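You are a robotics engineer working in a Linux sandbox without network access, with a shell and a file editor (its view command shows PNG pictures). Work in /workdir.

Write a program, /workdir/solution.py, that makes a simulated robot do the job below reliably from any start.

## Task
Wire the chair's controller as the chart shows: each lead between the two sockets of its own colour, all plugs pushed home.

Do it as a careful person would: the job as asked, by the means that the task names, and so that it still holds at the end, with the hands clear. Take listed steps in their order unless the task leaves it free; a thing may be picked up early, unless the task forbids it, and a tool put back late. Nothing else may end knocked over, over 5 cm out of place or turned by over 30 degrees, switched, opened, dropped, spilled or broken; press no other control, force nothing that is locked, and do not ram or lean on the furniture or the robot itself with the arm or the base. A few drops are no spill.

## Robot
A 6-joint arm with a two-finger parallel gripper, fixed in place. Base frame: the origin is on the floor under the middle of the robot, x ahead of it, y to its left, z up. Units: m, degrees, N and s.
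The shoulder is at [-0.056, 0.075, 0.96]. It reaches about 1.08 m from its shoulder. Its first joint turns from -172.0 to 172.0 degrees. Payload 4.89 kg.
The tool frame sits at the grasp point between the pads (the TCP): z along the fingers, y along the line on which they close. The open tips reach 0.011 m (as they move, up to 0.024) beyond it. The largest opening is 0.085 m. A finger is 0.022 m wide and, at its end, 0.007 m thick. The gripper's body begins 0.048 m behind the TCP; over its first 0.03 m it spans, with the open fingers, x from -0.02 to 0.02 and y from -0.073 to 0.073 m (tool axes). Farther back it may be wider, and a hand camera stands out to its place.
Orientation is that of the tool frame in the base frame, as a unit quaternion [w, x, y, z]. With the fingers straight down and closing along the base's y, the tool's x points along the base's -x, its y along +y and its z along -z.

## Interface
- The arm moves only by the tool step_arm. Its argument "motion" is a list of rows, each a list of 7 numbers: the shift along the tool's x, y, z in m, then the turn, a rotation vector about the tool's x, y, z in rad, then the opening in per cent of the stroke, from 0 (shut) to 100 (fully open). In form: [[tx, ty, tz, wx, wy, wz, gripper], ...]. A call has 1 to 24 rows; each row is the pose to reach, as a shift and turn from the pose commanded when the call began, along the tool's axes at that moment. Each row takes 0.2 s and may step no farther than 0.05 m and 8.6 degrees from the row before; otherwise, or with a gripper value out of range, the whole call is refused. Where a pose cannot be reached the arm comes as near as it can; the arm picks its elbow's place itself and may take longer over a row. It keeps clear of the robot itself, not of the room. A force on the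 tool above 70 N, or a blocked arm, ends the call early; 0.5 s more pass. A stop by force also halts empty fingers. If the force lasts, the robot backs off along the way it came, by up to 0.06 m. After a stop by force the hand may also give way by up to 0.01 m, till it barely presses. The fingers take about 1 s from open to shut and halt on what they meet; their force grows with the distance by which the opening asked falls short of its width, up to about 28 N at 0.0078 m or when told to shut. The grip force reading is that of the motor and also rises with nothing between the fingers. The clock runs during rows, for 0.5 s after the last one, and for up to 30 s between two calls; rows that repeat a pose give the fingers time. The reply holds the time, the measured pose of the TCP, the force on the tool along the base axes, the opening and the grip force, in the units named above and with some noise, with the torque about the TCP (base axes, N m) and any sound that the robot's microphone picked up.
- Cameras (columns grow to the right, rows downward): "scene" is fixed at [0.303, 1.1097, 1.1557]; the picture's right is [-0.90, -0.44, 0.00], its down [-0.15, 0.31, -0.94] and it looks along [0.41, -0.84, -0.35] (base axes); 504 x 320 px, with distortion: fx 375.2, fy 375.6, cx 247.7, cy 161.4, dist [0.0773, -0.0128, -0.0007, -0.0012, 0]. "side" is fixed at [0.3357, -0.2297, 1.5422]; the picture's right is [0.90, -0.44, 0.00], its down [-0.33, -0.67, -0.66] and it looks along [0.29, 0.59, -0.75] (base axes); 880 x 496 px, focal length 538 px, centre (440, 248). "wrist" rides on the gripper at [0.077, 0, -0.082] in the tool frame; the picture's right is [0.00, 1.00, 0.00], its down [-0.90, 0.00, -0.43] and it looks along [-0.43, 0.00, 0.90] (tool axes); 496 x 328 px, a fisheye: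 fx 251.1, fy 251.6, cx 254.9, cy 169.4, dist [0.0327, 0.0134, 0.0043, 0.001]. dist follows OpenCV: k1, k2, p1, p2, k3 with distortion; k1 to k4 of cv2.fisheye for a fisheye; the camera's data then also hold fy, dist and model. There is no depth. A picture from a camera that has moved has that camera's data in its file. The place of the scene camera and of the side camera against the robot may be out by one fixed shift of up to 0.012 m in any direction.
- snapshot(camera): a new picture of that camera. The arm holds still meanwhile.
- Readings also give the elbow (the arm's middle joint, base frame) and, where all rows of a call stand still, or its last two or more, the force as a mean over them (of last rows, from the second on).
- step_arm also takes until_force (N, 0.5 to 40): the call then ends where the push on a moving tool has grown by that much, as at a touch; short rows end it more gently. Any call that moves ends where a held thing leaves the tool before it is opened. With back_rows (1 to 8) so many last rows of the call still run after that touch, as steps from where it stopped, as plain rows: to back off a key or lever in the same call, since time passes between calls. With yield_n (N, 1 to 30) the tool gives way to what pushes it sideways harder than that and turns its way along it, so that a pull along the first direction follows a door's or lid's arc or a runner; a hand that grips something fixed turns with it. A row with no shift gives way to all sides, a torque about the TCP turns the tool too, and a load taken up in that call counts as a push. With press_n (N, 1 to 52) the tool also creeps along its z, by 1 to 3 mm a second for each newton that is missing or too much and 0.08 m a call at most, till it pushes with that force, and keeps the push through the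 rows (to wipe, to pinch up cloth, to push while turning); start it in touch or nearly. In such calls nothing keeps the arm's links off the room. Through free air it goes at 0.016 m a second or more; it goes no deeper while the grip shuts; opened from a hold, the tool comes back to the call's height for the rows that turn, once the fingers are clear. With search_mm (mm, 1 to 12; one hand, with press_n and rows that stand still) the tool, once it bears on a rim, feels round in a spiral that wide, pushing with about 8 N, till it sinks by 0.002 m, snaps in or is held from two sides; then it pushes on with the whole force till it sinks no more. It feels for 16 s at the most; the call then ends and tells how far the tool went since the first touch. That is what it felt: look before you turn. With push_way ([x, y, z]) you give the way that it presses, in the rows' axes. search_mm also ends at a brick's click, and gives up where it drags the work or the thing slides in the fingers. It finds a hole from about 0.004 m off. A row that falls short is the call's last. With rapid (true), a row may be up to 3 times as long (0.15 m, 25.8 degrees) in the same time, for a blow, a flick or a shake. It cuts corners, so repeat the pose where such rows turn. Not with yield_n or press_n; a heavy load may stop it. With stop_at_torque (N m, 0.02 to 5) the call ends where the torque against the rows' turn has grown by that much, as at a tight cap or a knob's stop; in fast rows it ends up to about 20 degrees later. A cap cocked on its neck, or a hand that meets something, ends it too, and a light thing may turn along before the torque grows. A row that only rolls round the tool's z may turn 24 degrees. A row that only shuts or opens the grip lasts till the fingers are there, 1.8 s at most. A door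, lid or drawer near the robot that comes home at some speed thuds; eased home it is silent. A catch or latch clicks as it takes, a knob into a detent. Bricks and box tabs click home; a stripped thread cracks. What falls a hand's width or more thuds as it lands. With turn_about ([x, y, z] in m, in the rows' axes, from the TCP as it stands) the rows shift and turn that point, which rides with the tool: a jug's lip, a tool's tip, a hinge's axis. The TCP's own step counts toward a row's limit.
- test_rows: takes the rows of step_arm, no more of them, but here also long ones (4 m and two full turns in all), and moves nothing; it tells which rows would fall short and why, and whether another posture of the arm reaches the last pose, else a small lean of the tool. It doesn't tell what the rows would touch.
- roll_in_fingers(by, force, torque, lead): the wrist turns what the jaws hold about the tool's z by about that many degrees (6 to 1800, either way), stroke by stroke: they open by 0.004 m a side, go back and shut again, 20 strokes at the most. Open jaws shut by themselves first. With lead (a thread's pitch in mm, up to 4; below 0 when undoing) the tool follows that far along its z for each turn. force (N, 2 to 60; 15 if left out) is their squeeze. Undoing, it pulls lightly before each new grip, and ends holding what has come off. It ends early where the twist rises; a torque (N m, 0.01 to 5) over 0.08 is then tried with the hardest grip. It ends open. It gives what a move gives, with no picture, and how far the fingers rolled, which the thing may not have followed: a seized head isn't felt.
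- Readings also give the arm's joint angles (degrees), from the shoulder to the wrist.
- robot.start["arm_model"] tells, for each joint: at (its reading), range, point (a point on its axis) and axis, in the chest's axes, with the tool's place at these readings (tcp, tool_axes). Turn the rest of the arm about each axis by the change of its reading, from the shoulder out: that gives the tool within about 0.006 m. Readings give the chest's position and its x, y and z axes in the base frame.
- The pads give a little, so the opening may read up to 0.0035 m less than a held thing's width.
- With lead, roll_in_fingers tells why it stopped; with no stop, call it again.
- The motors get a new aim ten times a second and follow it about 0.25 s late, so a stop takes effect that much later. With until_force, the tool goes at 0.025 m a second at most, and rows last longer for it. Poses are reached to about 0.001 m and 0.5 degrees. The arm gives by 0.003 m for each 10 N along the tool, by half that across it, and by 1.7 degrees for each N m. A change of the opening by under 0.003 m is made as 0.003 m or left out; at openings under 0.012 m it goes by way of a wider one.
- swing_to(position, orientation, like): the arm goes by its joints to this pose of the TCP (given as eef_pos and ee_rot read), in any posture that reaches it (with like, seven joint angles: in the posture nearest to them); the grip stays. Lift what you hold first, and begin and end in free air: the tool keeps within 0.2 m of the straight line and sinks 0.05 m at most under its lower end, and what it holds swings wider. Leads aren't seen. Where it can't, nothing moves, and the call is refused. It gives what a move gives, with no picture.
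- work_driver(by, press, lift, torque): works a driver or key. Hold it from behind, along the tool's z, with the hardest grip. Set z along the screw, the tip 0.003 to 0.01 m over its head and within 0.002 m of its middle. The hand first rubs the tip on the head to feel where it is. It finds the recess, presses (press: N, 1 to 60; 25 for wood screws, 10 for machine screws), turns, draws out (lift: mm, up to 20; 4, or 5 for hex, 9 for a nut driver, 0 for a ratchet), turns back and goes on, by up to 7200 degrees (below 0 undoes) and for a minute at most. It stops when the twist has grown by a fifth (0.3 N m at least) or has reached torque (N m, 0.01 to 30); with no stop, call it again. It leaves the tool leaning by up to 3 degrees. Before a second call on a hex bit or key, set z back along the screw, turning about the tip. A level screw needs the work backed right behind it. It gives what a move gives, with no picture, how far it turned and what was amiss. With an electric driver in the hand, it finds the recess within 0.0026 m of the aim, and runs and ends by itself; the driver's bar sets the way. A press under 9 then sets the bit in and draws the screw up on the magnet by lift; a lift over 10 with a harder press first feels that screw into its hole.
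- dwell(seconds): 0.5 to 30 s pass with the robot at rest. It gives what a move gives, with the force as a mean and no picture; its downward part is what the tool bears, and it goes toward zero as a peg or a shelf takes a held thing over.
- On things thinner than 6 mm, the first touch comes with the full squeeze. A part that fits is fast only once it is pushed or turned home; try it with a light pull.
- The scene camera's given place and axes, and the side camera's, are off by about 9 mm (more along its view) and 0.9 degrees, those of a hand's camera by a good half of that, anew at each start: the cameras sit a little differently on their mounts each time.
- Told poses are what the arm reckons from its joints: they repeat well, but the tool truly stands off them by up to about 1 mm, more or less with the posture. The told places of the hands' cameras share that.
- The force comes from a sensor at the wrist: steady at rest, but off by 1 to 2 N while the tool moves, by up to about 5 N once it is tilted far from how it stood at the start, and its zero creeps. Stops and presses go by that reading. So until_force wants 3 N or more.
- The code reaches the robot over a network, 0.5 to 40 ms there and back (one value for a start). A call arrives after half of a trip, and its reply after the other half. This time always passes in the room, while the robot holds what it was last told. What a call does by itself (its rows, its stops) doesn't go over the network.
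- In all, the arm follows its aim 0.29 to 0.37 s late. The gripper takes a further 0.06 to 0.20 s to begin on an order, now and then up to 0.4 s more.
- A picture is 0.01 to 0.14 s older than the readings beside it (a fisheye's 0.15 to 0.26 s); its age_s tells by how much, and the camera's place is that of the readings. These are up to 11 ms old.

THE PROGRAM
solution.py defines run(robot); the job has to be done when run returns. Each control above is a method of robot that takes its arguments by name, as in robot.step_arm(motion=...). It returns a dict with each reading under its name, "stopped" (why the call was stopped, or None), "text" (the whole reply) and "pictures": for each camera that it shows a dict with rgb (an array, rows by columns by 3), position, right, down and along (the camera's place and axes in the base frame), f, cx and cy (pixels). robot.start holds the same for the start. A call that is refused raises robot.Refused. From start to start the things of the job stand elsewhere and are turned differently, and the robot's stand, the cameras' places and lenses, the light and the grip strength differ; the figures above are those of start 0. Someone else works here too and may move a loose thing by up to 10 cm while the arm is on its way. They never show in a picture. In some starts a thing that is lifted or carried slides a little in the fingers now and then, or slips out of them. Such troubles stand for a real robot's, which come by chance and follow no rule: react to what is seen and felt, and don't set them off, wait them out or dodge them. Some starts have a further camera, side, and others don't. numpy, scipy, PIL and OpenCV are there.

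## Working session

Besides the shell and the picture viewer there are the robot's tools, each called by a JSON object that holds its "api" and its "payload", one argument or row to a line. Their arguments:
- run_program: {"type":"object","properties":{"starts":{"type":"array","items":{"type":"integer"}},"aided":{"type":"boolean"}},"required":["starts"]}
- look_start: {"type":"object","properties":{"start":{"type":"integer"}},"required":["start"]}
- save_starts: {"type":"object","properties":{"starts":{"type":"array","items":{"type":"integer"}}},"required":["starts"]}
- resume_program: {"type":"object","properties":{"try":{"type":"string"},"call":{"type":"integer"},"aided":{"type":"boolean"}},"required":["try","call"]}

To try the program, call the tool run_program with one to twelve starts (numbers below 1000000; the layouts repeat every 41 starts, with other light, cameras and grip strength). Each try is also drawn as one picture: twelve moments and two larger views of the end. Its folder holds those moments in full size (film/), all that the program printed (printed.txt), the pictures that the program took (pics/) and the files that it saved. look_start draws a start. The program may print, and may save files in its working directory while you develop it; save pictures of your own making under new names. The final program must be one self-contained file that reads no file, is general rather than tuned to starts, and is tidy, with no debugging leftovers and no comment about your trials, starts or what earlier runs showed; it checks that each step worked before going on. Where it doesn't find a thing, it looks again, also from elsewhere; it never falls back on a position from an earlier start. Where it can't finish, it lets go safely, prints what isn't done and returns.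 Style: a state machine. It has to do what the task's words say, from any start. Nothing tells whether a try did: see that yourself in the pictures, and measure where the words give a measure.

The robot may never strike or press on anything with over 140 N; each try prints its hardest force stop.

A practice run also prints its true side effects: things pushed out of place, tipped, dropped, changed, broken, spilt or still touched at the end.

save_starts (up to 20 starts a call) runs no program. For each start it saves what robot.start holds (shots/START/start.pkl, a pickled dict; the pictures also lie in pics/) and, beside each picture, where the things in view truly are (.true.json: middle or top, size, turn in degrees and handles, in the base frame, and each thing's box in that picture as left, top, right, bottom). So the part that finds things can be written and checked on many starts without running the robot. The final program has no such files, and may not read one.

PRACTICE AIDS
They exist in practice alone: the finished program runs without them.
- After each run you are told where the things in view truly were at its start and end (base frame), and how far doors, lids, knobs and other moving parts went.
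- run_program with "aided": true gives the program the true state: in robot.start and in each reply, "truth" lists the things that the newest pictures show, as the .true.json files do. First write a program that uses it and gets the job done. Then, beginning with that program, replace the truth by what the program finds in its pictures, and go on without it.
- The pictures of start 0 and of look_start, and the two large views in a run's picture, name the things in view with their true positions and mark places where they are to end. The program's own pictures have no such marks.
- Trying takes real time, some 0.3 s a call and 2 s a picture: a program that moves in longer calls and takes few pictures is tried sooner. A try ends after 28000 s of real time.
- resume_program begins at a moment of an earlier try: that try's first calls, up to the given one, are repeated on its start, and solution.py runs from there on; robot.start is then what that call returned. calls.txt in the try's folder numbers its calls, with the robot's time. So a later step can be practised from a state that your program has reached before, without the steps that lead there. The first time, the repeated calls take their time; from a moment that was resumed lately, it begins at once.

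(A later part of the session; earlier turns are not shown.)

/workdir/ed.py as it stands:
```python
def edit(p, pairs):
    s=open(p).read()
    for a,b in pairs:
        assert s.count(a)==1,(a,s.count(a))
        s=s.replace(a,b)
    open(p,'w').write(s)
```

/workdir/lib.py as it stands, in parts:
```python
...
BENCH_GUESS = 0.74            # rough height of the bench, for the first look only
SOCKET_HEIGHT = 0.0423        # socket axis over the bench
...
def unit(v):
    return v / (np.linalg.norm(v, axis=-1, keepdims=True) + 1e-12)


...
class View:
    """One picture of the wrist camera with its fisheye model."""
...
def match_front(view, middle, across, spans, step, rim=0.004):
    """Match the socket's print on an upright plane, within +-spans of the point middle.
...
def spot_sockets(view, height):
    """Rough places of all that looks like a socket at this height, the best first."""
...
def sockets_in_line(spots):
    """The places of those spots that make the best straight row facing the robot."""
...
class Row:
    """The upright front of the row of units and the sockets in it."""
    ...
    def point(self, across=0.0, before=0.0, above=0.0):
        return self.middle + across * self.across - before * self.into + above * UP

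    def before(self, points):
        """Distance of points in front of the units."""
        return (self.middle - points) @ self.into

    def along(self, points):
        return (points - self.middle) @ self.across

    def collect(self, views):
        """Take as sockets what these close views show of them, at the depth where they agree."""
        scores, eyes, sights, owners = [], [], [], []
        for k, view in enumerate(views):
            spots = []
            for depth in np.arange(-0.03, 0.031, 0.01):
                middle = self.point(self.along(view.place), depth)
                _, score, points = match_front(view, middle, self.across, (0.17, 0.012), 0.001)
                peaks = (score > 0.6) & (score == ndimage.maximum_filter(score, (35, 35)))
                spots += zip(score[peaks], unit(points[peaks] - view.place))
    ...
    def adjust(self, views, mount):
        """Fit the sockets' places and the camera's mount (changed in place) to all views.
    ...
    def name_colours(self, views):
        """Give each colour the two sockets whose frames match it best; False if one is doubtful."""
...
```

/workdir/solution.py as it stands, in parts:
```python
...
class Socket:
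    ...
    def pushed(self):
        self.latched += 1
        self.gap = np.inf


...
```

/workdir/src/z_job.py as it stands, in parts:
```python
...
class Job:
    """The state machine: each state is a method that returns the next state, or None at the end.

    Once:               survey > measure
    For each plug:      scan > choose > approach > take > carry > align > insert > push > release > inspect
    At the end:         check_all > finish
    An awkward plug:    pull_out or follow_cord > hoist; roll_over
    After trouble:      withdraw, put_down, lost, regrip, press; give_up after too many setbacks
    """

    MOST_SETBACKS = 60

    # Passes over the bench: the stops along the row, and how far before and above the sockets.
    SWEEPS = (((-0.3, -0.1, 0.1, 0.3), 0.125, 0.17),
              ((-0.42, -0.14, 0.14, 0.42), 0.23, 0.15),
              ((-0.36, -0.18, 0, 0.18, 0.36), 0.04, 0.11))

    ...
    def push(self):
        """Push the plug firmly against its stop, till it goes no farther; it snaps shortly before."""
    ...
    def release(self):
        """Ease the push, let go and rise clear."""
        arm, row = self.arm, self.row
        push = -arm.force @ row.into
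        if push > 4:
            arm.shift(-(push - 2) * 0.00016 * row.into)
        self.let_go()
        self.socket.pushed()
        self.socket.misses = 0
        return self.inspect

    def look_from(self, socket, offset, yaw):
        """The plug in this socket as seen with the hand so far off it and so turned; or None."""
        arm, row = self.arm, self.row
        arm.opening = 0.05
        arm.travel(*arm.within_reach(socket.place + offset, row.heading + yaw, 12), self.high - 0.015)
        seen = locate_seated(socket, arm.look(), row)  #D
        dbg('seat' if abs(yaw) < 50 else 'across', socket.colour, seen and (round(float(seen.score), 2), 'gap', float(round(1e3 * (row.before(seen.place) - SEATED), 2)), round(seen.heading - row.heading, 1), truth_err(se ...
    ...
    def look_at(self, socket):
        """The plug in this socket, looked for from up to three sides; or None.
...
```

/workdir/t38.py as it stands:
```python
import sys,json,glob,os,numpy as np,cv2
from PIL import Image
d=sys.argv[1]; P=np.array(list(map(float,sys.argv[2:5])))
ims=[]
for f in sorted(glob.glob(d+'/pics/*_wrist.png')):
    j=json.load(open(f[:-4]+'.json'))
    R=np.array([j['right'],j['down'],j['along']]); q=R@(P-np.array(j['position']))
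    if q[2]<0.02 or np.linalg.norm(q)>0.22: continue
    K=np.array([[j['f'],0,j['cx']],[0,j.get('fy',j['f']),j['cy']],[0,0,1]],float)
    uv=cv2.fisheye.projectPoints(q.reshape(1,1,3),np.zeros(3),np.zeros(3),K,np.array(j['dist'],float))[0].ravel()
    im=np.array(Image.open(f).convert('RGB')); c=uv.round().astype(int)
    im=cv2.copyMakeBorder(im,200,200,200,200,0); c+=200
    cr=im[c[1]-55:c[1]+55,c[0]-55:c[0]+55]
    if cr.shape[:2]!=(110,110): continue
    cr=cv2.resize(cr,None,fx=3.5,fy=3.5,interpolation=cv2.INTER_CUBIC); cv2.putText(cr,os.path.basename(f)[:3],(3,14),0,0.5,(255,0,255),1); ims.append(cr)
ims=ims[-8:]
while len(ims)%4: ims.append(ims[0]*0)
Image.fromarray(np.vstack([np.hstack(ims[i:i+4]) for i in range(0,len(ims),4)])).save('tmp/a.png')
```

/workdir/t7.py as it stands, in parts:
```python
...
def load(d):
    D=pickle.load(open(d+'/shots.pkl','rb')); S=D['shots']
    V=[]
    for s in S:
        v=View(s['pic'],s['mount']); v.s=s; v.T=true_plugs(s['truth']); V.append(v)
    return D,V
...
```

```bash
cd /workdir && cat > t39.py <<'E'
# how many surveys did each run need (replay from its pictures)
from lib import *
import sys, json, glob, os
from PIL import Image
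def pic(f):
    p=json.load(open(f[:-4]+'.json')); p['rgb']=np.array(Image.open(f).convert('RGB')); return p
for d in sys.argv[1:]:
    F=sorted(glob.glob(d+'/pics/*_wrist.png'))[1:]
    mount=np.zeros(6); i=0; out=[]
    while len(out)<5 and i+10<=len(F):
        places=sockets_in_line(spot_sockets(View(pic(F[i]),mount),BENCH_GUESS+SOCKET_HEIGHT)); i+=1
        if len(places)<5: out.append('few%d'%len(places)); continue
        row=Row(places); n=len(places)
        views=[View(pic(f),mount) for f in F[i:i+5]]; i+=5
        if not row.collect(views): out.append('%d>collect%d'%(n,len(row.places))); continue
        views+=[View(pic(f),mount) for f in F[i:i+4]]; i+=4
        m=row.adjust(views,mount)
        if m>0.5: out.append('misfit%.2f'%m); continue
        if not row.name_colours(views): out.append('colours'); continue
        out.append('%d>ok%.2f'%(n,m)); break
    print(d,out,flush=True)
E
ls -d runs/04[2789]_* runs/029_* runs/028_* | xargs -P 6 -n 4 python3 t39.py 2>&1 | sort
```

```text
runs/028_start167 ['10>ok0.14']
runs/028_start168 ['10>ok0.13']
runs/028_start169 ['10>ok0.12']
runs/028_start170 ['10>ok0.15']
runs/029_start20 ['10>ok0.08']
runs/029_start21 ['10>ok0.13']
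runs/029_start22 ['10>ok0.17']
runs/029_start23 ['10>ok0.12']
runs/029_start24 ['10>ok0.15']
runs/029_start25 ['10>ok0.12']
runs/029_start26 ['9>ok0.18']
runs/029_start27 ['9>ok0.19']
runs/029_start28 ['10>ok0.13']
runs/029_start29 ['10>ok0.12']
runs/029_start30 ['10>ok0.15']
runs/042_start31 ['10>ok0.14']
runs/042_start32 ['10>ok0.13']
runs/042_start33 ['9>ok0.07']
runs/042_start34 ['10>ok0.14']
runs/042_start35 ['10>ok0.11']
runs/042_start36 ['10>ok0.13']
runs/042_start37 ['10>ok0.11']
runs/042_start38 ['10>ok0.12']
runs/042_start39 ['10>ok0.08']
runs/042_start40 ['10>ok0.14']
runs/047_start500 ['10>ok0.12']
runs/047_start501 ['10>ok0.08']
runs/047_start502 ['10>ok0.13']
runs/047_start503 ['10>ok0.09']
runs/047_start504 ['10>ok0.09']
runs/047_start505 ['10>ok0.10']
runs/047_start506 ['10>ok0.11']
runs/047_start507 ['10>ok0.15']
runs/047_start508 ['10>ok0.12']
runs/047_start509 ['10>ok0.14']
runs/047_start510 ['10>ok0.16']
runs/047_start511 ['10>ok0.20']
runs/048_start512 ['10>ok0.17']
runs/048_start513 ['10>collect10', '10>ok0.14']
runs/048_start514 ['10>ok0.11']
runs/048_start515 ['10>ok0.16']
runs/048_start516 ['10>ok0.13']
runs/048_start517 ['9>ok0.07']
runs/048_start518 ['10>ok0.12']
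runs/048_start519 ['9>ok0.14']
runs/048_start520 ['9>ok0.10']
runs/048_start521 ['10>ok0.17']
runs/048_start522 ['10>ok0.13']
runs/048_start523 ['10>ok0.11']
runs/049_start524 ['10>ok0.12']
runs/049_start525 ['10>ok0.18']
runs/049_start526 ['10>ok0.12']
runs/049_start527 ['10>collect10', '10>collect10', '10>collect10', '10>ok0.16']
runs/049_start528 ['10>ok0.10']
runs/049_start529 ['9>ok0.11']
runs/049_start530 ['10>ok0.13']
runs/049_start531 ['10>ok0.14']
runs/049_start532 ['10>ok0.13']
runs/049_start533 ['10>ok0.15']
runs/049_start534 ['10>ok0.14']
runs/049_start535 ['10>ok0.13']
```

```bash
cd /workdir && cat > t40.py <<'E'
from lib import *
import sys, json, glob, os
from PIL import Image
def pic(f):
    p=json.load(open(f[:-4]+'.json')); p['rgb']=np.array(Image.open(f).convert('RGB')); return p
d=sys.argv[1]; i=int(sys.argv[2])
F=sorted(glob.glob(d+'/pics/*_wrist.png'))[1:]
mount=np.zeros(6)
places=sockets_in_line(spot_sockets(View(pic(F[i]),mount),BENCH_GUESS+SOCKET_HEIGHT)); i+=1
np.set_printoptions(precision=4,suppress=True,linewidth=160)
print(places[np.argsort(places[:,1])])
self=Row(places); print('heading',self.heading)
views=[View(pic(f),mount) for f in F[i:i+5]]
scores, eyes, sights, owners = [], [], [], []
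for k, view in enumerate(views):
    spots = []
    for depth in np.arange(-0.03, 0.031, 0.01):
        middle = self.point(self.along(view.place), depth)
        _, score, points = match_front(view, middle, self.across, (0.17, 0.012), 0.001)
        peaks = (score > 0.6) & (score == ndimage.maximum_filter(score, (35, 35)))
        spots += zip(score[peaks], unit(points[peaks] - view.place))
    kept = []
    for score, sight in sorted(spots, key=lambda s: -s[0]):
        if all(np.linalg.norm(sight - other) > 0.1 for other in kept):
            kept.append(sight)
            scores.append(score), eyes.append(view.place), sights.append(sight), owners.append(k)
scores, eyes, sights, owners = map(np.array, (scores, eyes, sights, owners))
def hits(depth):
    return eyes + sights * ((self.before(eyes) - depth) / (sights @ self.into))[:, None]
def agreement(depth):
    gaps = np.linalg.norm(hits(depth)[:, None] - hits(depth), axis=-1)
    return (np.exp(-(gaps / 0.004) ** 2) * (owners[:, None] != owners)) @ scores ** 2
depth = max(np.arange(-0.04, 0.04, 0.001), key=lambda d: agreement(d) @ scores ** 2)
merit, points = scores ** 2 + agreement(depth), hits(depth)
level = np.median(points[np.argsort(-merit)[:9], 2])
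print('depth',depth,'level',level)
for k in np.argsort(points[:,1]): print(owners[k],points[k],'%.2f merit %.2f dz %.1f'%(scores[k],merit[k],(points[k,2]-level)*1e3))
Image.fromarray(np.vstack([np.hstack([pic(f)['rgb'] for f in F[i-1+3*r:i+2+3*r]]) for r in range(2)])).save('tmp/a.png')
E
python3 t40.py runs/048_start513 0; python3 t40.py runs/049_start527 0
```

```text
[[ 0.8171 -0.0477  0.7823]
 [ 0.8127  0.0467  0.7823]
 [ 0.8127  0.1398  0.7823]
 [ 0.8106  0.2202  0.7823]
 [ 0.8106  0.2626  0.7823]
 [ 0.8093  0.3044  0.7823]
 [ 0.8085  0.3457  0.7823]
 [ 0.8072  0.3872  0.7823]
 [ 0.805   0.4951  0.7823]
 [ 0.8008  0.6307  0.7823]]
heading 1.252986635659378
depth -0.001999999999999967 level 0.7802423033234082
3 [ 0.8187 -0.0528  0.7794] 0.71 merit 0.60 dz -0.9
4 [ 0.8186 -0.0472  0.7782] 0.92 merit 0.90 dz -2.0
3 [0.8166 0.0434 0.7802] 0.89 merit 0.99 dz -0.0
4 [0.8165 0.0479 0.7782] 0.92 merit 1.03 dz -2.0
2 [0.8145 0.1372 0.7802] 0.91 merit 1.71 dz 0.0
3 [0.8145 0.1385 0.7792] 0.93 merit 1.94 dz -1.0
4 [0.8144 0.142  0.7782] 0.93 merit 1.40 dz -2.0
2 [0.8127 0.2202 0.7802] 0.93 merit 1.73 dz 0.0
3 [0.8127 0.2205 0.7792] 0.97 merit 1.74 dz -1.0
2 [0.8118 0.2616 0.7813] 0.94 merit 2.21 dz 1.0
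3 [0.8118 0.262  0.7792] 0.95 merit 1.87 dz -1.0
1 [0.8118 0.262  0.7833] 0.91 merit 1.84 dz 3.0
3 [0.8109 0.3035 0.7782] 0.88 merit 1.38 dz -2.0
2 [0.8109 0.3041 0.7813] 0.92 merit 1.89 dz 1.0
1 [0.8109 0.3045 0.7833] 0.90 merit 1.61 dz 3.0
2 [0.81   0.3456 0.7813] 0.92 merit 1.43 dz 1.0
1 [0.81   0.347  0.7833] 0.93 merit 1.44 dz 3.0
2 [0.8091 0.386  0.7824] 0.91 merit 1.44 dz 2.2
1 [0.809  0.3885 0.7833] 0.92 merit 1.61 dz 3.0
0 [0.809  0.3913 0.7828] 0.61 merit 1.02 dz 2.5
1 [0.8067 0.497  0.7835] 0.96 merit 1.04 dz 3.2
0 [0.8066 0.5024 0.7854] 0.93 merit 0.98 dz 5.1
0 [0.8036 0.636  0.7854] 0.92 merit 0.84 dz 5.1
[[0.8466 0.0083 0.7823]
 [0.8466 0.0982 0.7823]
 [0.8514 0.1869 0.7823]
 [0.8537 0.2653 0.7823]
 [0.8538 0.3067 0.7823]
 [0.8561 0.3481 0.7823]
 [0.8561 0.3903 0.7823]
 [0.8561 0.4311 0.7823]
 [0.8609 0.5441 0.7823]
 [0.8634 0.6848 0.7823]]
heading -1.5062443965809098
depth -0.0069999999999999715 level 0.778896204822928
4 [0.8529 0.0003 0.7829] 0.95 merit 0.91 dz 4.0
3 [0.8531 0.008  0.7807] 0.67 merit 0.47 dz 1.8
4 [0.8552 0.0892 0.7828] 0.92 merit 0.97 dz 3.9
3 [0.8554 0.0943 0.7809] 0.90 merit 0.94 dz 2.0
4 [0.8576 0.1805 0.7828] 0.93 merit 1.13 dz 3.9
3 [0.8577 0.1847 0.7809] 0.96 merit 1.61 dz 2.0
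2 [0.8578 0.1871 0.7789] 0.93 merit 1.38 dz 0.0
3 [0.8598 0.2643 0.7809] 0.93 merit 1.53 dz 2.0
2 [0.8599 0.2657 0.7789] 0.98 merit 1.56 dz 0.0
3 [0.861  0.3066 0.7809] 0.93 merit 1.73 dz 2.0
1 [0.861  0.3075 0.7765] 0.89 merit 1.67 dz -2.4
2 [0.861  0.308  0.7789] 0.96 merit 2.06 dz 0.0
1 [0.8621 0.3486 0.7769] 0.93 merit 1.76 dz -2.0
2 [0.8621 0.3493 0.7789] 0.90 merit 2.06 dz 0.0
3 [0.8621 0.3497 0.7807] 0.85 merit 1.71 dz 1.8
1 [0.8632 0.3909 0.7769] 0.94 merit 1.46 dz -2.0
2 [0.8632 0.3925 0.7789] 0.93 merit 1.45 dz 0.0
1 [0.8643 0.4331 0.7769] 0.95 merit 1.48 dz -2.0
2 [0.8643 0.435  0.7786] 0.93 merit 1.47 dz -0.3
0 [0.8671 0.541  0.7744] 0.93 merit 0.93 dz -4.5
1 [0.8673 0.5472 0.7765] 0.95 merit 0.96 dz -2.4
0 [0.871  0.6879 0.7744] 0.93 merit 0.87 dz -4.5
```

```bash
cd /workdir
python3 - <<'E'
from ed import edit
edit('src/c_sockets.py',[
('''"""Take as sockets what these close views show of them, at the depth where they agree."""''',
 '''"""Take as sockets what these close views show of them, on the front where they agree best."""'''),
('''        def hits(depth):
            return eyes + sights * ((self.before(eyes) - depth) / (sights @ self.into))[:, None]

        def agreement(depth):
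            gaps = np.linalg.norm(hits(depth)[:, None] - hits(depth), axis=-1)
            return (np.exp(-(gaps / 0.004) ** 2) * (owners[:, None] != owners)) @ scores ** 2

        depth = max(np.arange(-0.04, 0.04, 0.001), key=lambda d: agreement(d) @ scores ** 2)
        merit, points = scores ** 2 + agreement(depth), hits(depth)
''','''        def hits(depth, slope):
            normal = self.into + slope * self.across
            return eyes + sights * (((self.middle - eyes) @ normal - depth) / (sights @ normal))[:, None]

        def agreement(points):
            gaps = np.linalg.norm(points[:, None] - points, axis=-1)
            return (np.exp(-(gaps / 0.004) ** 2) * (owners[:, None] != owners)) @ scores ** 2

        fronts = itertools.product(np.arange(-0.04, 0.04, 0.001), np.arange(-0.06, 0.061, 0.004))
        points = max((hits(*front) for front in fronts), key=lambda points: agreement(points) @ scores ** 2)
        merit = scores ** 2 + agreement(points)
''')])
E
cp lib.py tmp/lib_047.py; python3 build.py lib; cmp solution.py tmp/solution_047.py && echo same
cat > t41.py <<'E'
# first survey of each run: margins of collect, and the outcome of adjust
from lib import *
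import sys, json, glob, os
from PIL import Image
def pic(f):
    p=json.load(open(f[:-4]+'.json')); p['rgb']=np.array(Image.open(f).convert('RGB')); return p
for d in sys.argv[1:]:
    F=sorted(glob.glob(d+'/pics/*_wrist.png'))[1:]
    if len(F)<12: continue
    try:
        mount=np.zeros(6)
        places=sockets_in_line(spot_sockets(View(pic(F[0]),mount),BENCH_GUESS+SOCKET_HEIGHT))
        if len(places)<5: print(d,'few',len(places)); continue
        row=Row(places); h0=row.heading
        views=[View(pic(f),mount) for f in F[1:6]]
        ok=row.collect(views)
        print(d,'n0',len(places),'ok',ok,'n',len(row.places),'h0 %.2f h1 %.2f'%(h0,row.heading),'dz %.1f'%(abs(row.places[:,2]-np.median(row.places[:,2])).max()*1e3),end=' ')
        views+=[View(pic(f),mount) for f in F[6:10]]
        m=row.adjust(views,mount)
        print('misfit %.2f'%m,'n',len(row.places),'x %.4f h %.2f'%(row.middle[0],row.heading),row.name_colours(views),flush=True)
    except Exception as e: print(d,'ERR',repr(e))
E
ls -d runs/0[2-4][0-9]_* | wc -l; nproc
time (ls -d runs/0[2-4][0-9]_* | OMP_NUM_THREADS=1 xargs -P 6 -n 4 python3 t41.py > tmp/t41.txt 2>&1); wc -l tmp/t41.txt; grep -v "ok True" tmp/t41.txt; sort -k13 -n -r tmp/t41.txt | head -12; grep "513\|527" tmp/t41.txt
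```

```text
same
173
2
172 tmp/t41.txt
runs/024_start101 few 3
runs/038_start220 few 0
runs/044_start33 few 0
runs/041_start63 n0 10 ok True n 10 h0 -1.69 h1 -0.31 dz 2.1 misfit 0.11 n 10 x 0.8026 h -0.04 True
runs/041_start61 n0 10 ok True n 10 h0 -1.18 h1 -0.03 dz 2.1 misfit 0.08 n 10 x 0.7714 h 0.01 True
runs/040_start250 n0 9 ok True n 10 h0 -1.25 h1 0.12 dz 2.1 misfit 0.16 n 10 x 0.7106 h 0.03 True
runs/028_start168 n0 10 ok True n 10 h0 -1.42 h1 -0.05 dz 2.1 misfit 0.13 n 10 x 0.7108 h -0.06 True
runs/048_start522 n0 10 ok True n 10 h0 0.81 h1 0.12 dz 1.8 misfit 0.13 n 10 x 0.7608 h -0.00 True
runs/040_start264 n0 10 ok True n 10 h0 0.85 h1 -0.07 dz 1.8 misfit 0.18 n 10 x 0.8092 h -0.04 True
runs/022_start89 n0 10 ok True n 10 h0 -0.72 h1 -0.04 dz 1.8 misfit 0.19 n 10 x 0.8599 h 0.12 True
runs/039_start209 n0 10 ok True n 10 h0 -0.51 h1 0.18 dz 1.7 misfit 0.09 n 10 x 0.7090 h 0.03 True
runs/029_start26 n0 9 ok True n 10 h0 0.94 h1 0.02 dz 1.7 misfit 0.18 n 10 x 0.8097 h -0.02 True
runs/022_start96 n0 10 ok True n 10 h0 0.85 h1 -0.06 dz 1.7 misfit 0.15 n 10 x 0.7103 h 0.04 True
runs/020_start48 n0 9 ok True n 10 h0 0.61 h1 0.15 dz 1.7 misfit 0.15 n 10 x 0.8605 h 0.10 True
runs/045_start433 n0 9 ok True n 10 h0 0.91 h1 -0.00 dz 1.6 misfit 0.12 n 10 x 0.8099 h -0.03 True
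runs/049_start527 n0 10 ok True n 10 h0 -1.51 h1 0.10 dz 1.3 misfit 0.11 n 10 x 0.8584 h 0.03 True
runs/048_start513 n0 10 ok True n 10 h0 1.25 h1 0.11 dz 1.5 misfit 0.15 n 10 x 0.8189 h -0.02 True
real	2m55.650s
user	5m40.486s
sys	0m4.678s
```

```bash
cd /workdir && grep -c "n 10 x .* True" tmp/t41.txt; grep -v "n 10 x .* True" tmp/t41.txt; grep -n "slant\|SLANT" src/*.py | grep -v '#D'; sed -n '/def slant_for/,/^$/p;/def spare_at/,/^$/p' src/e_grasp.py; grep -n "#D" src/z_job.py | head -60; cat rep.sh; cat ins.sh
```

```text
169
runs/024_start101 few 3
runs/038_start220 few 0
runs/044_start33 few 0
src/e_grasp.py:9:SLANT = 5                                   # the most that a plug is meant to go in sideways, in degrees
src/e_grasp.py:134:    def spare_at(self, hold, socket, slant=0):
src/e_grasp.py:137:        place, axes = hold.nose_pose(socket.place + NOSE_DEPTH * row.into, row.heading + slant)
src/e_grasp.py:142:    def slant_for(self, hold, socket, most=SLANT):
src/e_grasp.py:144:        slants = sorted(range(-most, most + 1), key=abs)
src/e_grasp.py:145:        return next((slant for slant in slants if self.spare_at(hold, socket, slant) > PUSH_REACH), None)
src/e_grasp.py:166:                slant = self.slant_for(hold, socket) if spare > -0.012 else None
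src/e_grasp.py:167:                if slant is not None and self.reach.spare(grasp.place, axes) > 0.004:
src/e_grasp.py:171:                    grasp.cost = (cost + cramped + 0.4 * ramp(spare, 0.018, 0.008) + abs(slant) / 8
src/z_job.py:25:        self.slant = self.pushes = self.setbacks = 0
src/z_job.py:290:        return self.hold.nose_pose(nose, self.row.heading + self.slant)
src/z_job.py:304:        self.way_back, self.slant = [], 0
src/z_job.py:328:        self.slant = self.scene.slant_for(self.hold, self.socket, SLANT + 1)
src/z_job.py:330:        if self.slant is None:
src/z_job.py:348:                arm.move(*self.hold.nose_pose(nose - 0.002 * self.row.into, self.row.heading + self.slant))
src/z_job.py:364:        if arm.snapped or self.socket.latched or self.slant or (self.pushes > 2 and self.gap < HOME_GAP):
src/z_job.py:471:                self.pushes, self.slant = 1, 0
    def spare_at(self, hold, socket, slant=0):
        """The reach that is left when a plug held like this is home; less than 0 if the hand is in the way."""
        row = self.row
        place, axes = hold.nose_pose(socket.place + NOSE_DEPTH * row.into, row.heading + slant)
        points = place + hand_points(PLUG_WIDTH) @ axes.T
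        clear = row.before(points[points[:, 2] < row.bench + UNIT_HEIGHT]).min() > 0.001
        return self.reach.spare(place, axes) if clear else -1.0

    def slant_for(self, hold, socket, most=SLANT):
        """The least turn off the socket's line at which the arm can push home a plug held like this; or None."""
        slants = sorted(range(-most, most + 1), key=abs)
        return next((slant for slant in slants if self.spare_at(hold, socket, slant) > PUSH_REACH), None)

33:                log('STATE', state.__name__, self.arm.reply['time_s'])  #D
36:            log('REFUSED')  #D
72:        dbg('misfit', misfit, arm.mount * 1e3, row.middle)  #D
75:        EXTRA['row'] = dict(places=row.places, sockets=[(s.colour, s.place) for s in row.sockets])  #D
105:            dbg('found', len(self.scene.plugs), 'of', empty, [(p.colour, round(float(p.score), 2)) for p in self.scene.plugs if p.score < 0.6])  #D
130:                dbg('option', colour, plug.place, round(plug.heading), round(options[-1][0], 2), grasp and grasp.info, truth_err(plug))  #D
135:        dbg('chosen', self.socket.colour, self.plug and (fmt(self.plug.place), round(self.plug.heading)), 'to', self.socket.place)  #D
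141:        dbg('FAIL', caller(), self.socket and self.socket.colour)  #D
158:        dbg('hover', seen and (round(float(seen.score), 2), fmt(seen.place), 'roll', round(float(seen.roll)), truth_err(seen)))  #D
170:        dbg('grasp', self.grasp and (round(self.grasp.cost, 2), self.grasp.info))  #D
189:        dbg('end of cord', self.plug.place, self.plug.axes[:, 0], truth_err(self.plug))  #D
206:                if way: peek(self.arm, 'entry')  #D
207:        dbg('short', (arm.place - grasp.place) * 1e3)  #D
230:        dbg('pull', grasp.cost, grasp.info)  #D
234:            peek(self.arm, 'cord')  #D
240:                    peek(self.arm, 'hoist')  #D
252:                peek(self.arm, 'grip')  #D
256:        peek(self.arm, 'badgrip')  #D
266:        peek(self.arm, 'roll')  #D
299:            dbg('back out')  #D
307:            if self.grasp.entry.any(): peek(self.arm, 'out')  #D
319:        expected = self.held  #D
324:            dbg('FAIL unseen in hand', bool(seen))  #D
326:            dbg('in hand', seen.score, (seen.place - expected.place) @ expected.axes * 1e3, np.degrees(rotvec(expected.axes.T @ seen.axes)), truth_err(seen))  #D
329:        dbg('slant', self.slant)  #D
341:        dbg('probe gap', self.gap * 1e3, arm.snapped)  #D
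343:            peek(self.arm, 'rim')  #D
345:            dbg('search gap', self.gap * 1e3, arm.snapped)  #D
359:            dbg('push gap', self.gap * 1e3, arm.snapped, arm.force)  #D
372:        peek(self.arm, 'nosnap')  #D
374:        dbg('withdrawn', self.gap * 1e3)  #D
384:        peek(self.arm, 'putdown')  #D
395:        peek(self.arm, 'lost')  #D
416:        seen = locate_seated(socket, arm.look(), row)  #D
417:        dbg('seat' if abs(yaw) < 50 else 'across', socket.colour, seen and (round(float(seen.score), 2), 'gap', float(round(1e3 * (row.before(seen.place) - SEATED), 2)), round(seen.heading - row.heading, 1), truth_err(seen)), socket.place[1].round(3))  #D
418:        return seen  #D
490:                dbg('pressed1', arm.force, arm.snapped, (arm.tip - tip) * 1e3, gap * 1e3)  #D
492:            dbg('pressed', arm.force, arm.snapped, (arm.tip - tip) * 1e3, gap * 1e3)  #D
519:        print(self.setbacks, round(self.arm.reply['time_s']))  #D
535:    try:  #D
536:        Job(robot).run()  #D
537:    except Exception:  #D
538:        import traceback; log(traceback.format_exc()); print('CRASH')  #D
539:    dump()  #D
540:    return  #D
#!/bin/bash
# summary of a batch: setbacks in order
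for d in runs/$1_start*; do
 echo "== ${d#runs/} $(tail -1 $d/printed.txt | cut -c1-80) | $(grep -m1 -o 'misfit [0-9.]*' $d/log.txt) | gap $(grep -o "'gap', [-0-9.]*" $d/log.txt | cut -d' ' -f2 | sort -n | sed -n '1p;$p' | tr '\n' ' ')"
 grep -n 'FAIL\|Traceback\|Error\|REFUSED\|search gap\|withdrawn\|seat.*None\|DROPPED\|STATE follow_cord' $d/log.txt | sed 's/ *# //; s/FAIL //; s/\.[0-9][0-9]* *.*//; s/STATE //' | tr '\n' ';' | cut -c1-900; echo
done
#!/bin/bash
for d in runs/$1_start*; do echo == $d; grep '# slant\|# probe\|# push\|# search\|# chosen\|FAIL\|# grasp\|# in hand\|STATE check_all\|# seat' $d/log.txt | sed '/STATE check_all/,$d' | sed "s/  # //; s/chosen \([a-z]*\).*/\n\1/; s/grasp.*along.: -0.0*\([0-9]*\), .lean.: \([0-9]*\).*/L\2\/\1/; s/in hand.*err \[ *\([-0-9.]*\) .*/e\1/; s/seat [a-z]* ([0-9.]*, 'gap', \([-0-9.]*\), \([-0-9.]*\),.*/SEAT \1 \2/; s/\(\.[0-9]\)[0-9]*/\1/g; s/ gap//; s/ \[ *\([-0-9]*\).*/ F\1/; s/ False//; s/True/SNAP/" | tr '\n' ';' | sed 's/;;/\n/g' | cut -c1-300; echo; done
```

```bash
cd /workdir && grep -H "# slant" runs/0[34][0-9]_*/log.txt | grep -v "slant 0" | sed 's/\/log.txt: *# slant//' | tr '\n' ';'; echo; grep -H "# pressed" runs/0[34][0-9]_*/log.txt | cut -c1-170; python3 - <<'E'
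from ed import edit
edit('src/z_job.py',[
('''        self.socket.pushed()
        self.socket.misses = 0
        return self.inspect

    def look_from''','''        self.socket.pushed()
        self.socket.misses = 0
        return self.straighten if self.slant else self.inspect

    def straighten(self):
        """Give a plug that went in at a slant a second, straight push."""
        self.plug = self.look_at(self.socket)
        return self.press if self.plug else self.inspect

    def look_from'''),
('''    An awkward plug:    pull_out or follow_cord > hoist; roll_over
''','''    An awkward plug:    pull_out or follow_cord > hoist; roll_over
    A far socket:       release > straighten > press > inspect
''')])
E
python3 build.py && tail -3 solution.py
```

```text
runs/031_start175 3;runs/031_start175 4;runs/031_start175 4;runs/031_start175 None;runs/031_start175 5;runs/031_start175 None;runs/031_start175 6;runs/031_start175 None;runs/031_start175 8;runs/031_start175 None;runs/031_start175 8;runs/031_start175 None;runs/031_start175 -4;runs/031_start175 -8;runs/031_start175 -8;runs/031_start175 None;runs/031_start175 -8;runs/031_start175 None;runs/031_start64 3;runs/031_start64 3;runs/031_start64 3;runs/031_start64 3;runs/031_start64 4;runs/031_start64 4;runs/031_start64 4;runs/031_start64 4;runs/031_start64 5;runs/031_start64 5;runs/031_start64 5;runs/031_start64 5;runs/031_start64 5;runs/031_start64 5;runs/031_start64 5;runs/031_start64 5;runs/031_start64 8;runs/031_start64 8;runs/031_start64 8;runs/031_start64 8;runs/031_start64 8;runs/031_start64 8;runs/031_start64 8;runs/031_start64 8;runs/031_start64 -4;runs/031_start64 -4;runs/031_start64 -4.5;runs/031_start64 12;runs/031_start64 12;runs/031_start64 12;runs/031_start64 12;runs/033_start105 3;runs/033_start105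 5;runs/033_start105 7;runs/033_start105 7;runs/033_start105 7;runs/033_start105 7;runs/033_start105 7;runs/033_start105 7;runs/033_start105 7;runs/033_start105 7;runs/033_start105 12;runs/033_start105 12;runs/033_start105 12;runs/033_start105 12;runs/033_start105 12;runs/033_start105 12;runs/033_start105 12;runs/033_start105 12;runs/033_start105 5;runs/033_start105 6;runs/033_start105 7;runs/033_start105 9;runs/033_start105 9;runs/033_start105 9;runs/033_start105 9;runs/033_start175 3;runs/033_start175 5;runs/033_start175 7;runs/033_start175 9;runs/033_start175 9;runs/033_start175 9;runs/033_start175 12;runs/033_start175 12;runs/033_start175 12;runs/033_start175 12;runs/033_start175 12;runs/033_start175 12;runs/033_start175 12;runs/033_start175 12;runs/033_start175 5;runs/033_start175 7;runs/033_start177 3;runs/033_start177 5;runs/033_start177 7;runs/033_start177 9;runs/033_start177 9;runs/033_start177 9;runs/033_start177 12;runs/033_start177 12;runs/033_start177 12;runs/033_start177 12;runs/033_start177 12;runs/033_start177 12;runs/033_start177 5;runs/033_start177 5;runs/033_start177 7;runs/033_start177 9;runs/033_start177 9;runs/033_start177 None;runs/033_start177 9;runs/033_start177 9;runs/033_start177 9;runs/034_start146 4;runs/034_start187 4;runs/034_start228 4;runs/035_start269 6;runs/035_start269 4;runs/035_start269 5;runs/035_start269 5;runs/035_start269 5;runs/035_start269 6;runs/035_start269 4;runs/035_start269 5;runs/036_start310 6;runs/036_start310 6;runs/036_start310 6;runs/036_start310 5;runs/036_start310 None;runs/036_start310 6;runs/036_start310 5;runs/036_start310 4;runs/036_start310 5;runs/041_start351 5;runs/045_start433 6;runs/045_start433 4;
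runs/035_start205/log.txt:  # pressed [-4.5 -1.9  1.7] True [12.9856 -1.0027  1.5191] 14.3444
runs/035_start205/log.txt:  # pressed [-3.8 -1.8  1. ] True [ 6.7354 -0.3717  0.2918] 7.8205
runs/035_start205/log.txt:  # pressed [-28.9  -5.6   2.7] True [12.4879 -0.7603  0.2398] 12.9507
runs/035_start205/log.txt:  # pressed [-27.4  -4.3   1.9] True [ 9.3475  0.352  -0.1629] 9.8215
runs/035_start205/log.txt:  # pressed [-4.6 -2.4  0.8] True [13.1467  0.4364  1.8286] 13.8406
runs/035_start205/log.txt:  # pressed [-27.9  -4.3   2.8] True [7.5486 0.7314 1.171 ] 7.7994
runs/035_start205/log.txt:  # pressed [-25.8  -6.2   2. ] True [12.7828  0.5778  1.21  ] 12.954
runs/035_start205/log.txt:  # pressed [-28.9  -5.4   2.1] True [12.5633 -0.0707  1.0351] 12.7596
runs/035_start205/log.txt:  # pressed [-1.4 -1.9 -0.5] False [16.6178 -0.2387 -0.0731] 7.9722
runs/035_start205/log.txt:  # pressed [-1.1 -1.9 -0.7] False [21.0004 -0.3881  0.0243] 12.4589
runs/035_start205/log.txt:  # pressed [-3.4 -2.6  1.5] True [11.9184  2.0584 -0.0188] 12.8196
runs/035_start205/log.txt:  # pressed [-28.1 -10.1   0.6] True [7.7144 1.0148 0.5238] 8.0726
runs/035_start205/log.txt:  # pressed [-1.  -1.5  0.3] True [10.1549  0.9757 -3.3452] 13.9306
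runs/035_start205/log.txt:  # pressed [-29.9  -3.5   1.8] True [ 7.5449  0.8739 -0.2461] 7.8199
runs/035_start205/log.txt:  # pressed [-29.9  -2.9   1.6] True [10.3021 -0.3245 -0.574 ] 10.7014
runs/035_start205/log.txt:  # pressed [-29.7  -3.8   1.1] True [12.4811  1.0666 -0.1105] 12.7829
runs/035_start205/log.txt:  # pressed [-28.8  -4.2  -0.3] True [ 7.518  -0.7161 -1.3831] 7.9822
runs/035_start205/log.txt:  # pressed [-28.8  -1.4  -0.8] True [ 8.4636  1.9077 -1.3048] 8.7809
runs/035_start205/log.txt:  # pressed [-5.7 -2.1  1.4] True [ 9.3997  0.4787 -0.8634] 10.166
runs/035_start205/log.txt:  # pressed [-28.7  -4.1  -1.6] True [ 6.8586 -0.6369 -1.9651] 7.1304
runs/035_start269/log.txt:  # pressed [-24.4  -1.8   1.2] True [14.9907  1.1345  0.0691] 14.7792
runs/035_start269/log.txt:  # pressed [-3.4 -0.8  1.2] True [13.5449 -0.5781  0.1676] 14.0274
runs/035_start269/log.txt:  # pressed [-26.7  -4.8   1.2] True [9.0573 0.0048 0.3374] 8.7704
runs/035_start269/log.txt:  # pressed [-26.9  -2.2   1.5] True [11.5328 -0.1671 -0.3475] 11.2334
runs/035_start269/log.txt:  # pressed [-4.5 -1.5  2.2] False [ 9.1904  0.4081 -1.3531] 14.0062
runs/035_start269/log.txt:  # pressed [-4.3 -0.9  1.3] False [ 9.2298 -0.3304 -0.6212] 13.71
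runs/035_start269/log.txt:  # pressed [-2.3 -1.3  2.1] True [12.8843 -0.0539  0.6884] 13.2567
runs/035_start269/log.txt:  # pressed [-28.5  -4.    2.6] True [ 8.2781  0.4298 -0.0815] 8.3201
runs/035_start269/log.txt:  # pressed [-2.7 -0.3  1.4] True [14.0877  1.5288  0.3861] 14.7313
runs/035_start269/log.txt:  # pressed [-28.   -2.7   2.3] True [ 8.5257  0.0967 -0.5114] 8.6644
runs/035_start269/log.txt:  # pressed [-23.2  -1.6   1.9] True [12.6316 -0.4827 -0.3169] 12.2172
runs/035_start269/log.txt:  # pressed [-26.6  -3.2   1.3] True [ 9.7713 -0.1521 -1.3968] 9.7699
runs/035_start269/log.txt:  # pressed [-0.4  0.2 -0.1] False [19.178  -1.1028 -1.1816] 11.149
runs/035_start269/log.txt:  # pressed [ 0.3  0.1 -0.5] False [18.6459 -0.9166 -0.6583] 10.7934
runs/035_start269/log.txt:  # pressed [-4.7 -2.3  1. ] True [12.9712  0.4148  0.9051] 13.548
runs/035_start269/log.txt:  # pressed [-25.7  -3.7   1.8] True [ 8.8781 -0.6924 -0.9243] 8.9859
runs/035_start269/log.txt:  # pressed [-26.4  -2.5   0.8] True [13.3695 -0.3031  0.0283] 13.047
runs/035_start269/log.txt:  # pressed [-0.4 -0.2 -0.7] False [28.9146 -0.4478 -0.5854] 20.6887
runs/035_start269/log.txt:  # pressed [-0.1  0.6 -0.8] False [24.6541 -0.93    0.1146] 16.9282
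runs/035_start269/log.txt:  # pressed [-5.1  0.6  0.2] True [13.5057  4.3449  1.239 ] 14.6579
runs/035_start269/log.txt:  # pressed [-4.9 -2.5  0.6] True [10.7568  2.0219  0.7017] 11.5492
runs/035_start269/log.txt:  # pressed [-3.3 -2.2  0.4] True [ 7.9749  1.8531 -2.0321] 8.802
runs/035_start269/log.txt:  # pressed [-4.1 -3.4  0.2] True [9.3719 2.6455 0.5692] 10.2939
runs/035_start269/log.txt:  # pressed [-27.4  -8.9  -1.1] True [ 6.9485  2.2973 -0.4603] 7.4012
runs/036_start310/log.txt:  # pressed1 [-15.3  -0.6   0.3] False [8.8532 0.955  3.0621] 6.4755
runs/036_start310/log.txt:  # pressed [-5.  -1.5  1.2] True [12.0482  2.0084  3.4603] 6.4755
runs/036_start310/log.txt:  # pressed1 [-9.1  0.3 -0.8] True [11.4519  1.1905  1.3471] 6.8343
runs/036_start310/log.txt:  # pressed [-33.6  -0.8  -0.7] True [13.0733  1.6037  1.1725] 6.8343
runs/036_start310/log.txt:  # pressed [-25.4  -3.6   0.7] True [ 7.1602  0.7018 -0.1529] 0.7424
runs/036_start310/log.txt:  # pressed [-26.1  -3.1  -1.4] True [ 6.7756  0.5083 -1.4965] 0.506
runs/036_start310/log.txt:  # pressed [-25.   -4.5   1.2] True [ 6.3144  0.1123 -0.5526] 0.0963
runs/036_start310/log.txt:  # pressed [-25.8  -2.8   1.7] True [ 9.209   0.256  -0.3511] 2.7807
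runs/036_start310/log.txt:  # pressed [-25.7  -1.9   2.8] True [ 6.4474  0.3901 -0.8511] 0.319
runs/036_start310/log.txt:  # pressed [-27.7  -1.    2.1] True [ 8.6348 -0.2831 -0.0743] 2.1579
runs/036_start310/log.txt:  # pressed [-24.7  -0.5   3.2] True [ 5.9996 -0.3121 -0.2468] -0.3031
runs/036_start310/log.txt:  # pressed [-25.1  -2.1   1.6] True [ 7.9724 -0.3059 -0.0566] 1.3774
runs/036_start310/log.txt:  # pressed [-26.4  -2.    2.7] True [6.8233 0.0874 0.3158] -0.0456
runs/036_start310/log.txt:  # pressed [-25.2  -2.2  -1.9] True [ 6.4782  1.2982 -1.9953] 0.1031
runs/036_start310/log.txt:  # pressed1 [-9.4  0.1  0.1] True [11.6092  0.7644  3.1821] 6.7713
runs/036_start310/log.txt:  # pressed [-35.3  -1.1   2.9] True [13.1305  1.7387  3.2073] 6.7713
runs/036_start310/log.txt:  # pressed [-25.4  -3.6   2.4] True [ 6.3675  0.3738 -0.1624] 0.0771
runs/036_start310/log.txt:  # pressed1 [ 0.1 -0.8  0.2] False [13.2061  0.495   2.6596] 6.49
runs/036_start310/log.txt:  # pressed [-0.4 -0.2 -0.5] False [21.5061 -1.2444  3.4596] 6.49
runs/036_start310/log.txt:  # pressed [-26.7  -2.9   0.8] True [ 7.6606  1.003  -0.2717] 1.0982
runs/036_start310/log.txt:  # pressed [-27.1  -3.7   2.5] True [6.742  0.531  0.1284] 0.3794
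runs/036_start310/log.txt:  # pressed1 [ 0.7 -0.4 -0.9] False [18.8924 -0.3845  4.1929] 11.042
runs/036_start310/log.txt:  # pressed [ 0.3 -1.  -0.4] False [25.3924 -0.6845  3.8929] 11.042
runs/036_start310/log.txt:  # pressed [-24.5  -4.   -2.4] False [ 6.3401  0.2407 -2.4288] 0.5067
runs/036_start310/log.txt:  # pressed1 [-15.1  -1.2  -1. ] False [ 7.6422 -0.2796  1.6546] 5.2415
runs/036_start310/log.txt:  # pressed [-4.6 -3.1  0.7] True [11.2752 -0.4092  2.5938] 5.2415
runs/036_start310/log.txt:  # pressed1 [-9.1 -0.1 -1.7] True [10.7047  1.5555  2.0403] 5.7493
runs/036_start310/log.txt:  # pressed [-34.3  -2.4   0.4] True [12.0261  2.0299  1.8655] 5.7493
runs/036_start310/log.txt:  # pressed [-25.1  -4.3   0.8] True [ 6.6494  0.6717 -0.8623] 0.2983
runs/045_start433/log.txt:  # pressed [-4.8 -2.1 -0.1] True [ 5.1817  0.9353 -0.6905] 0.622
    dump()  #D
    return  #D
    Job(robot).run()
```

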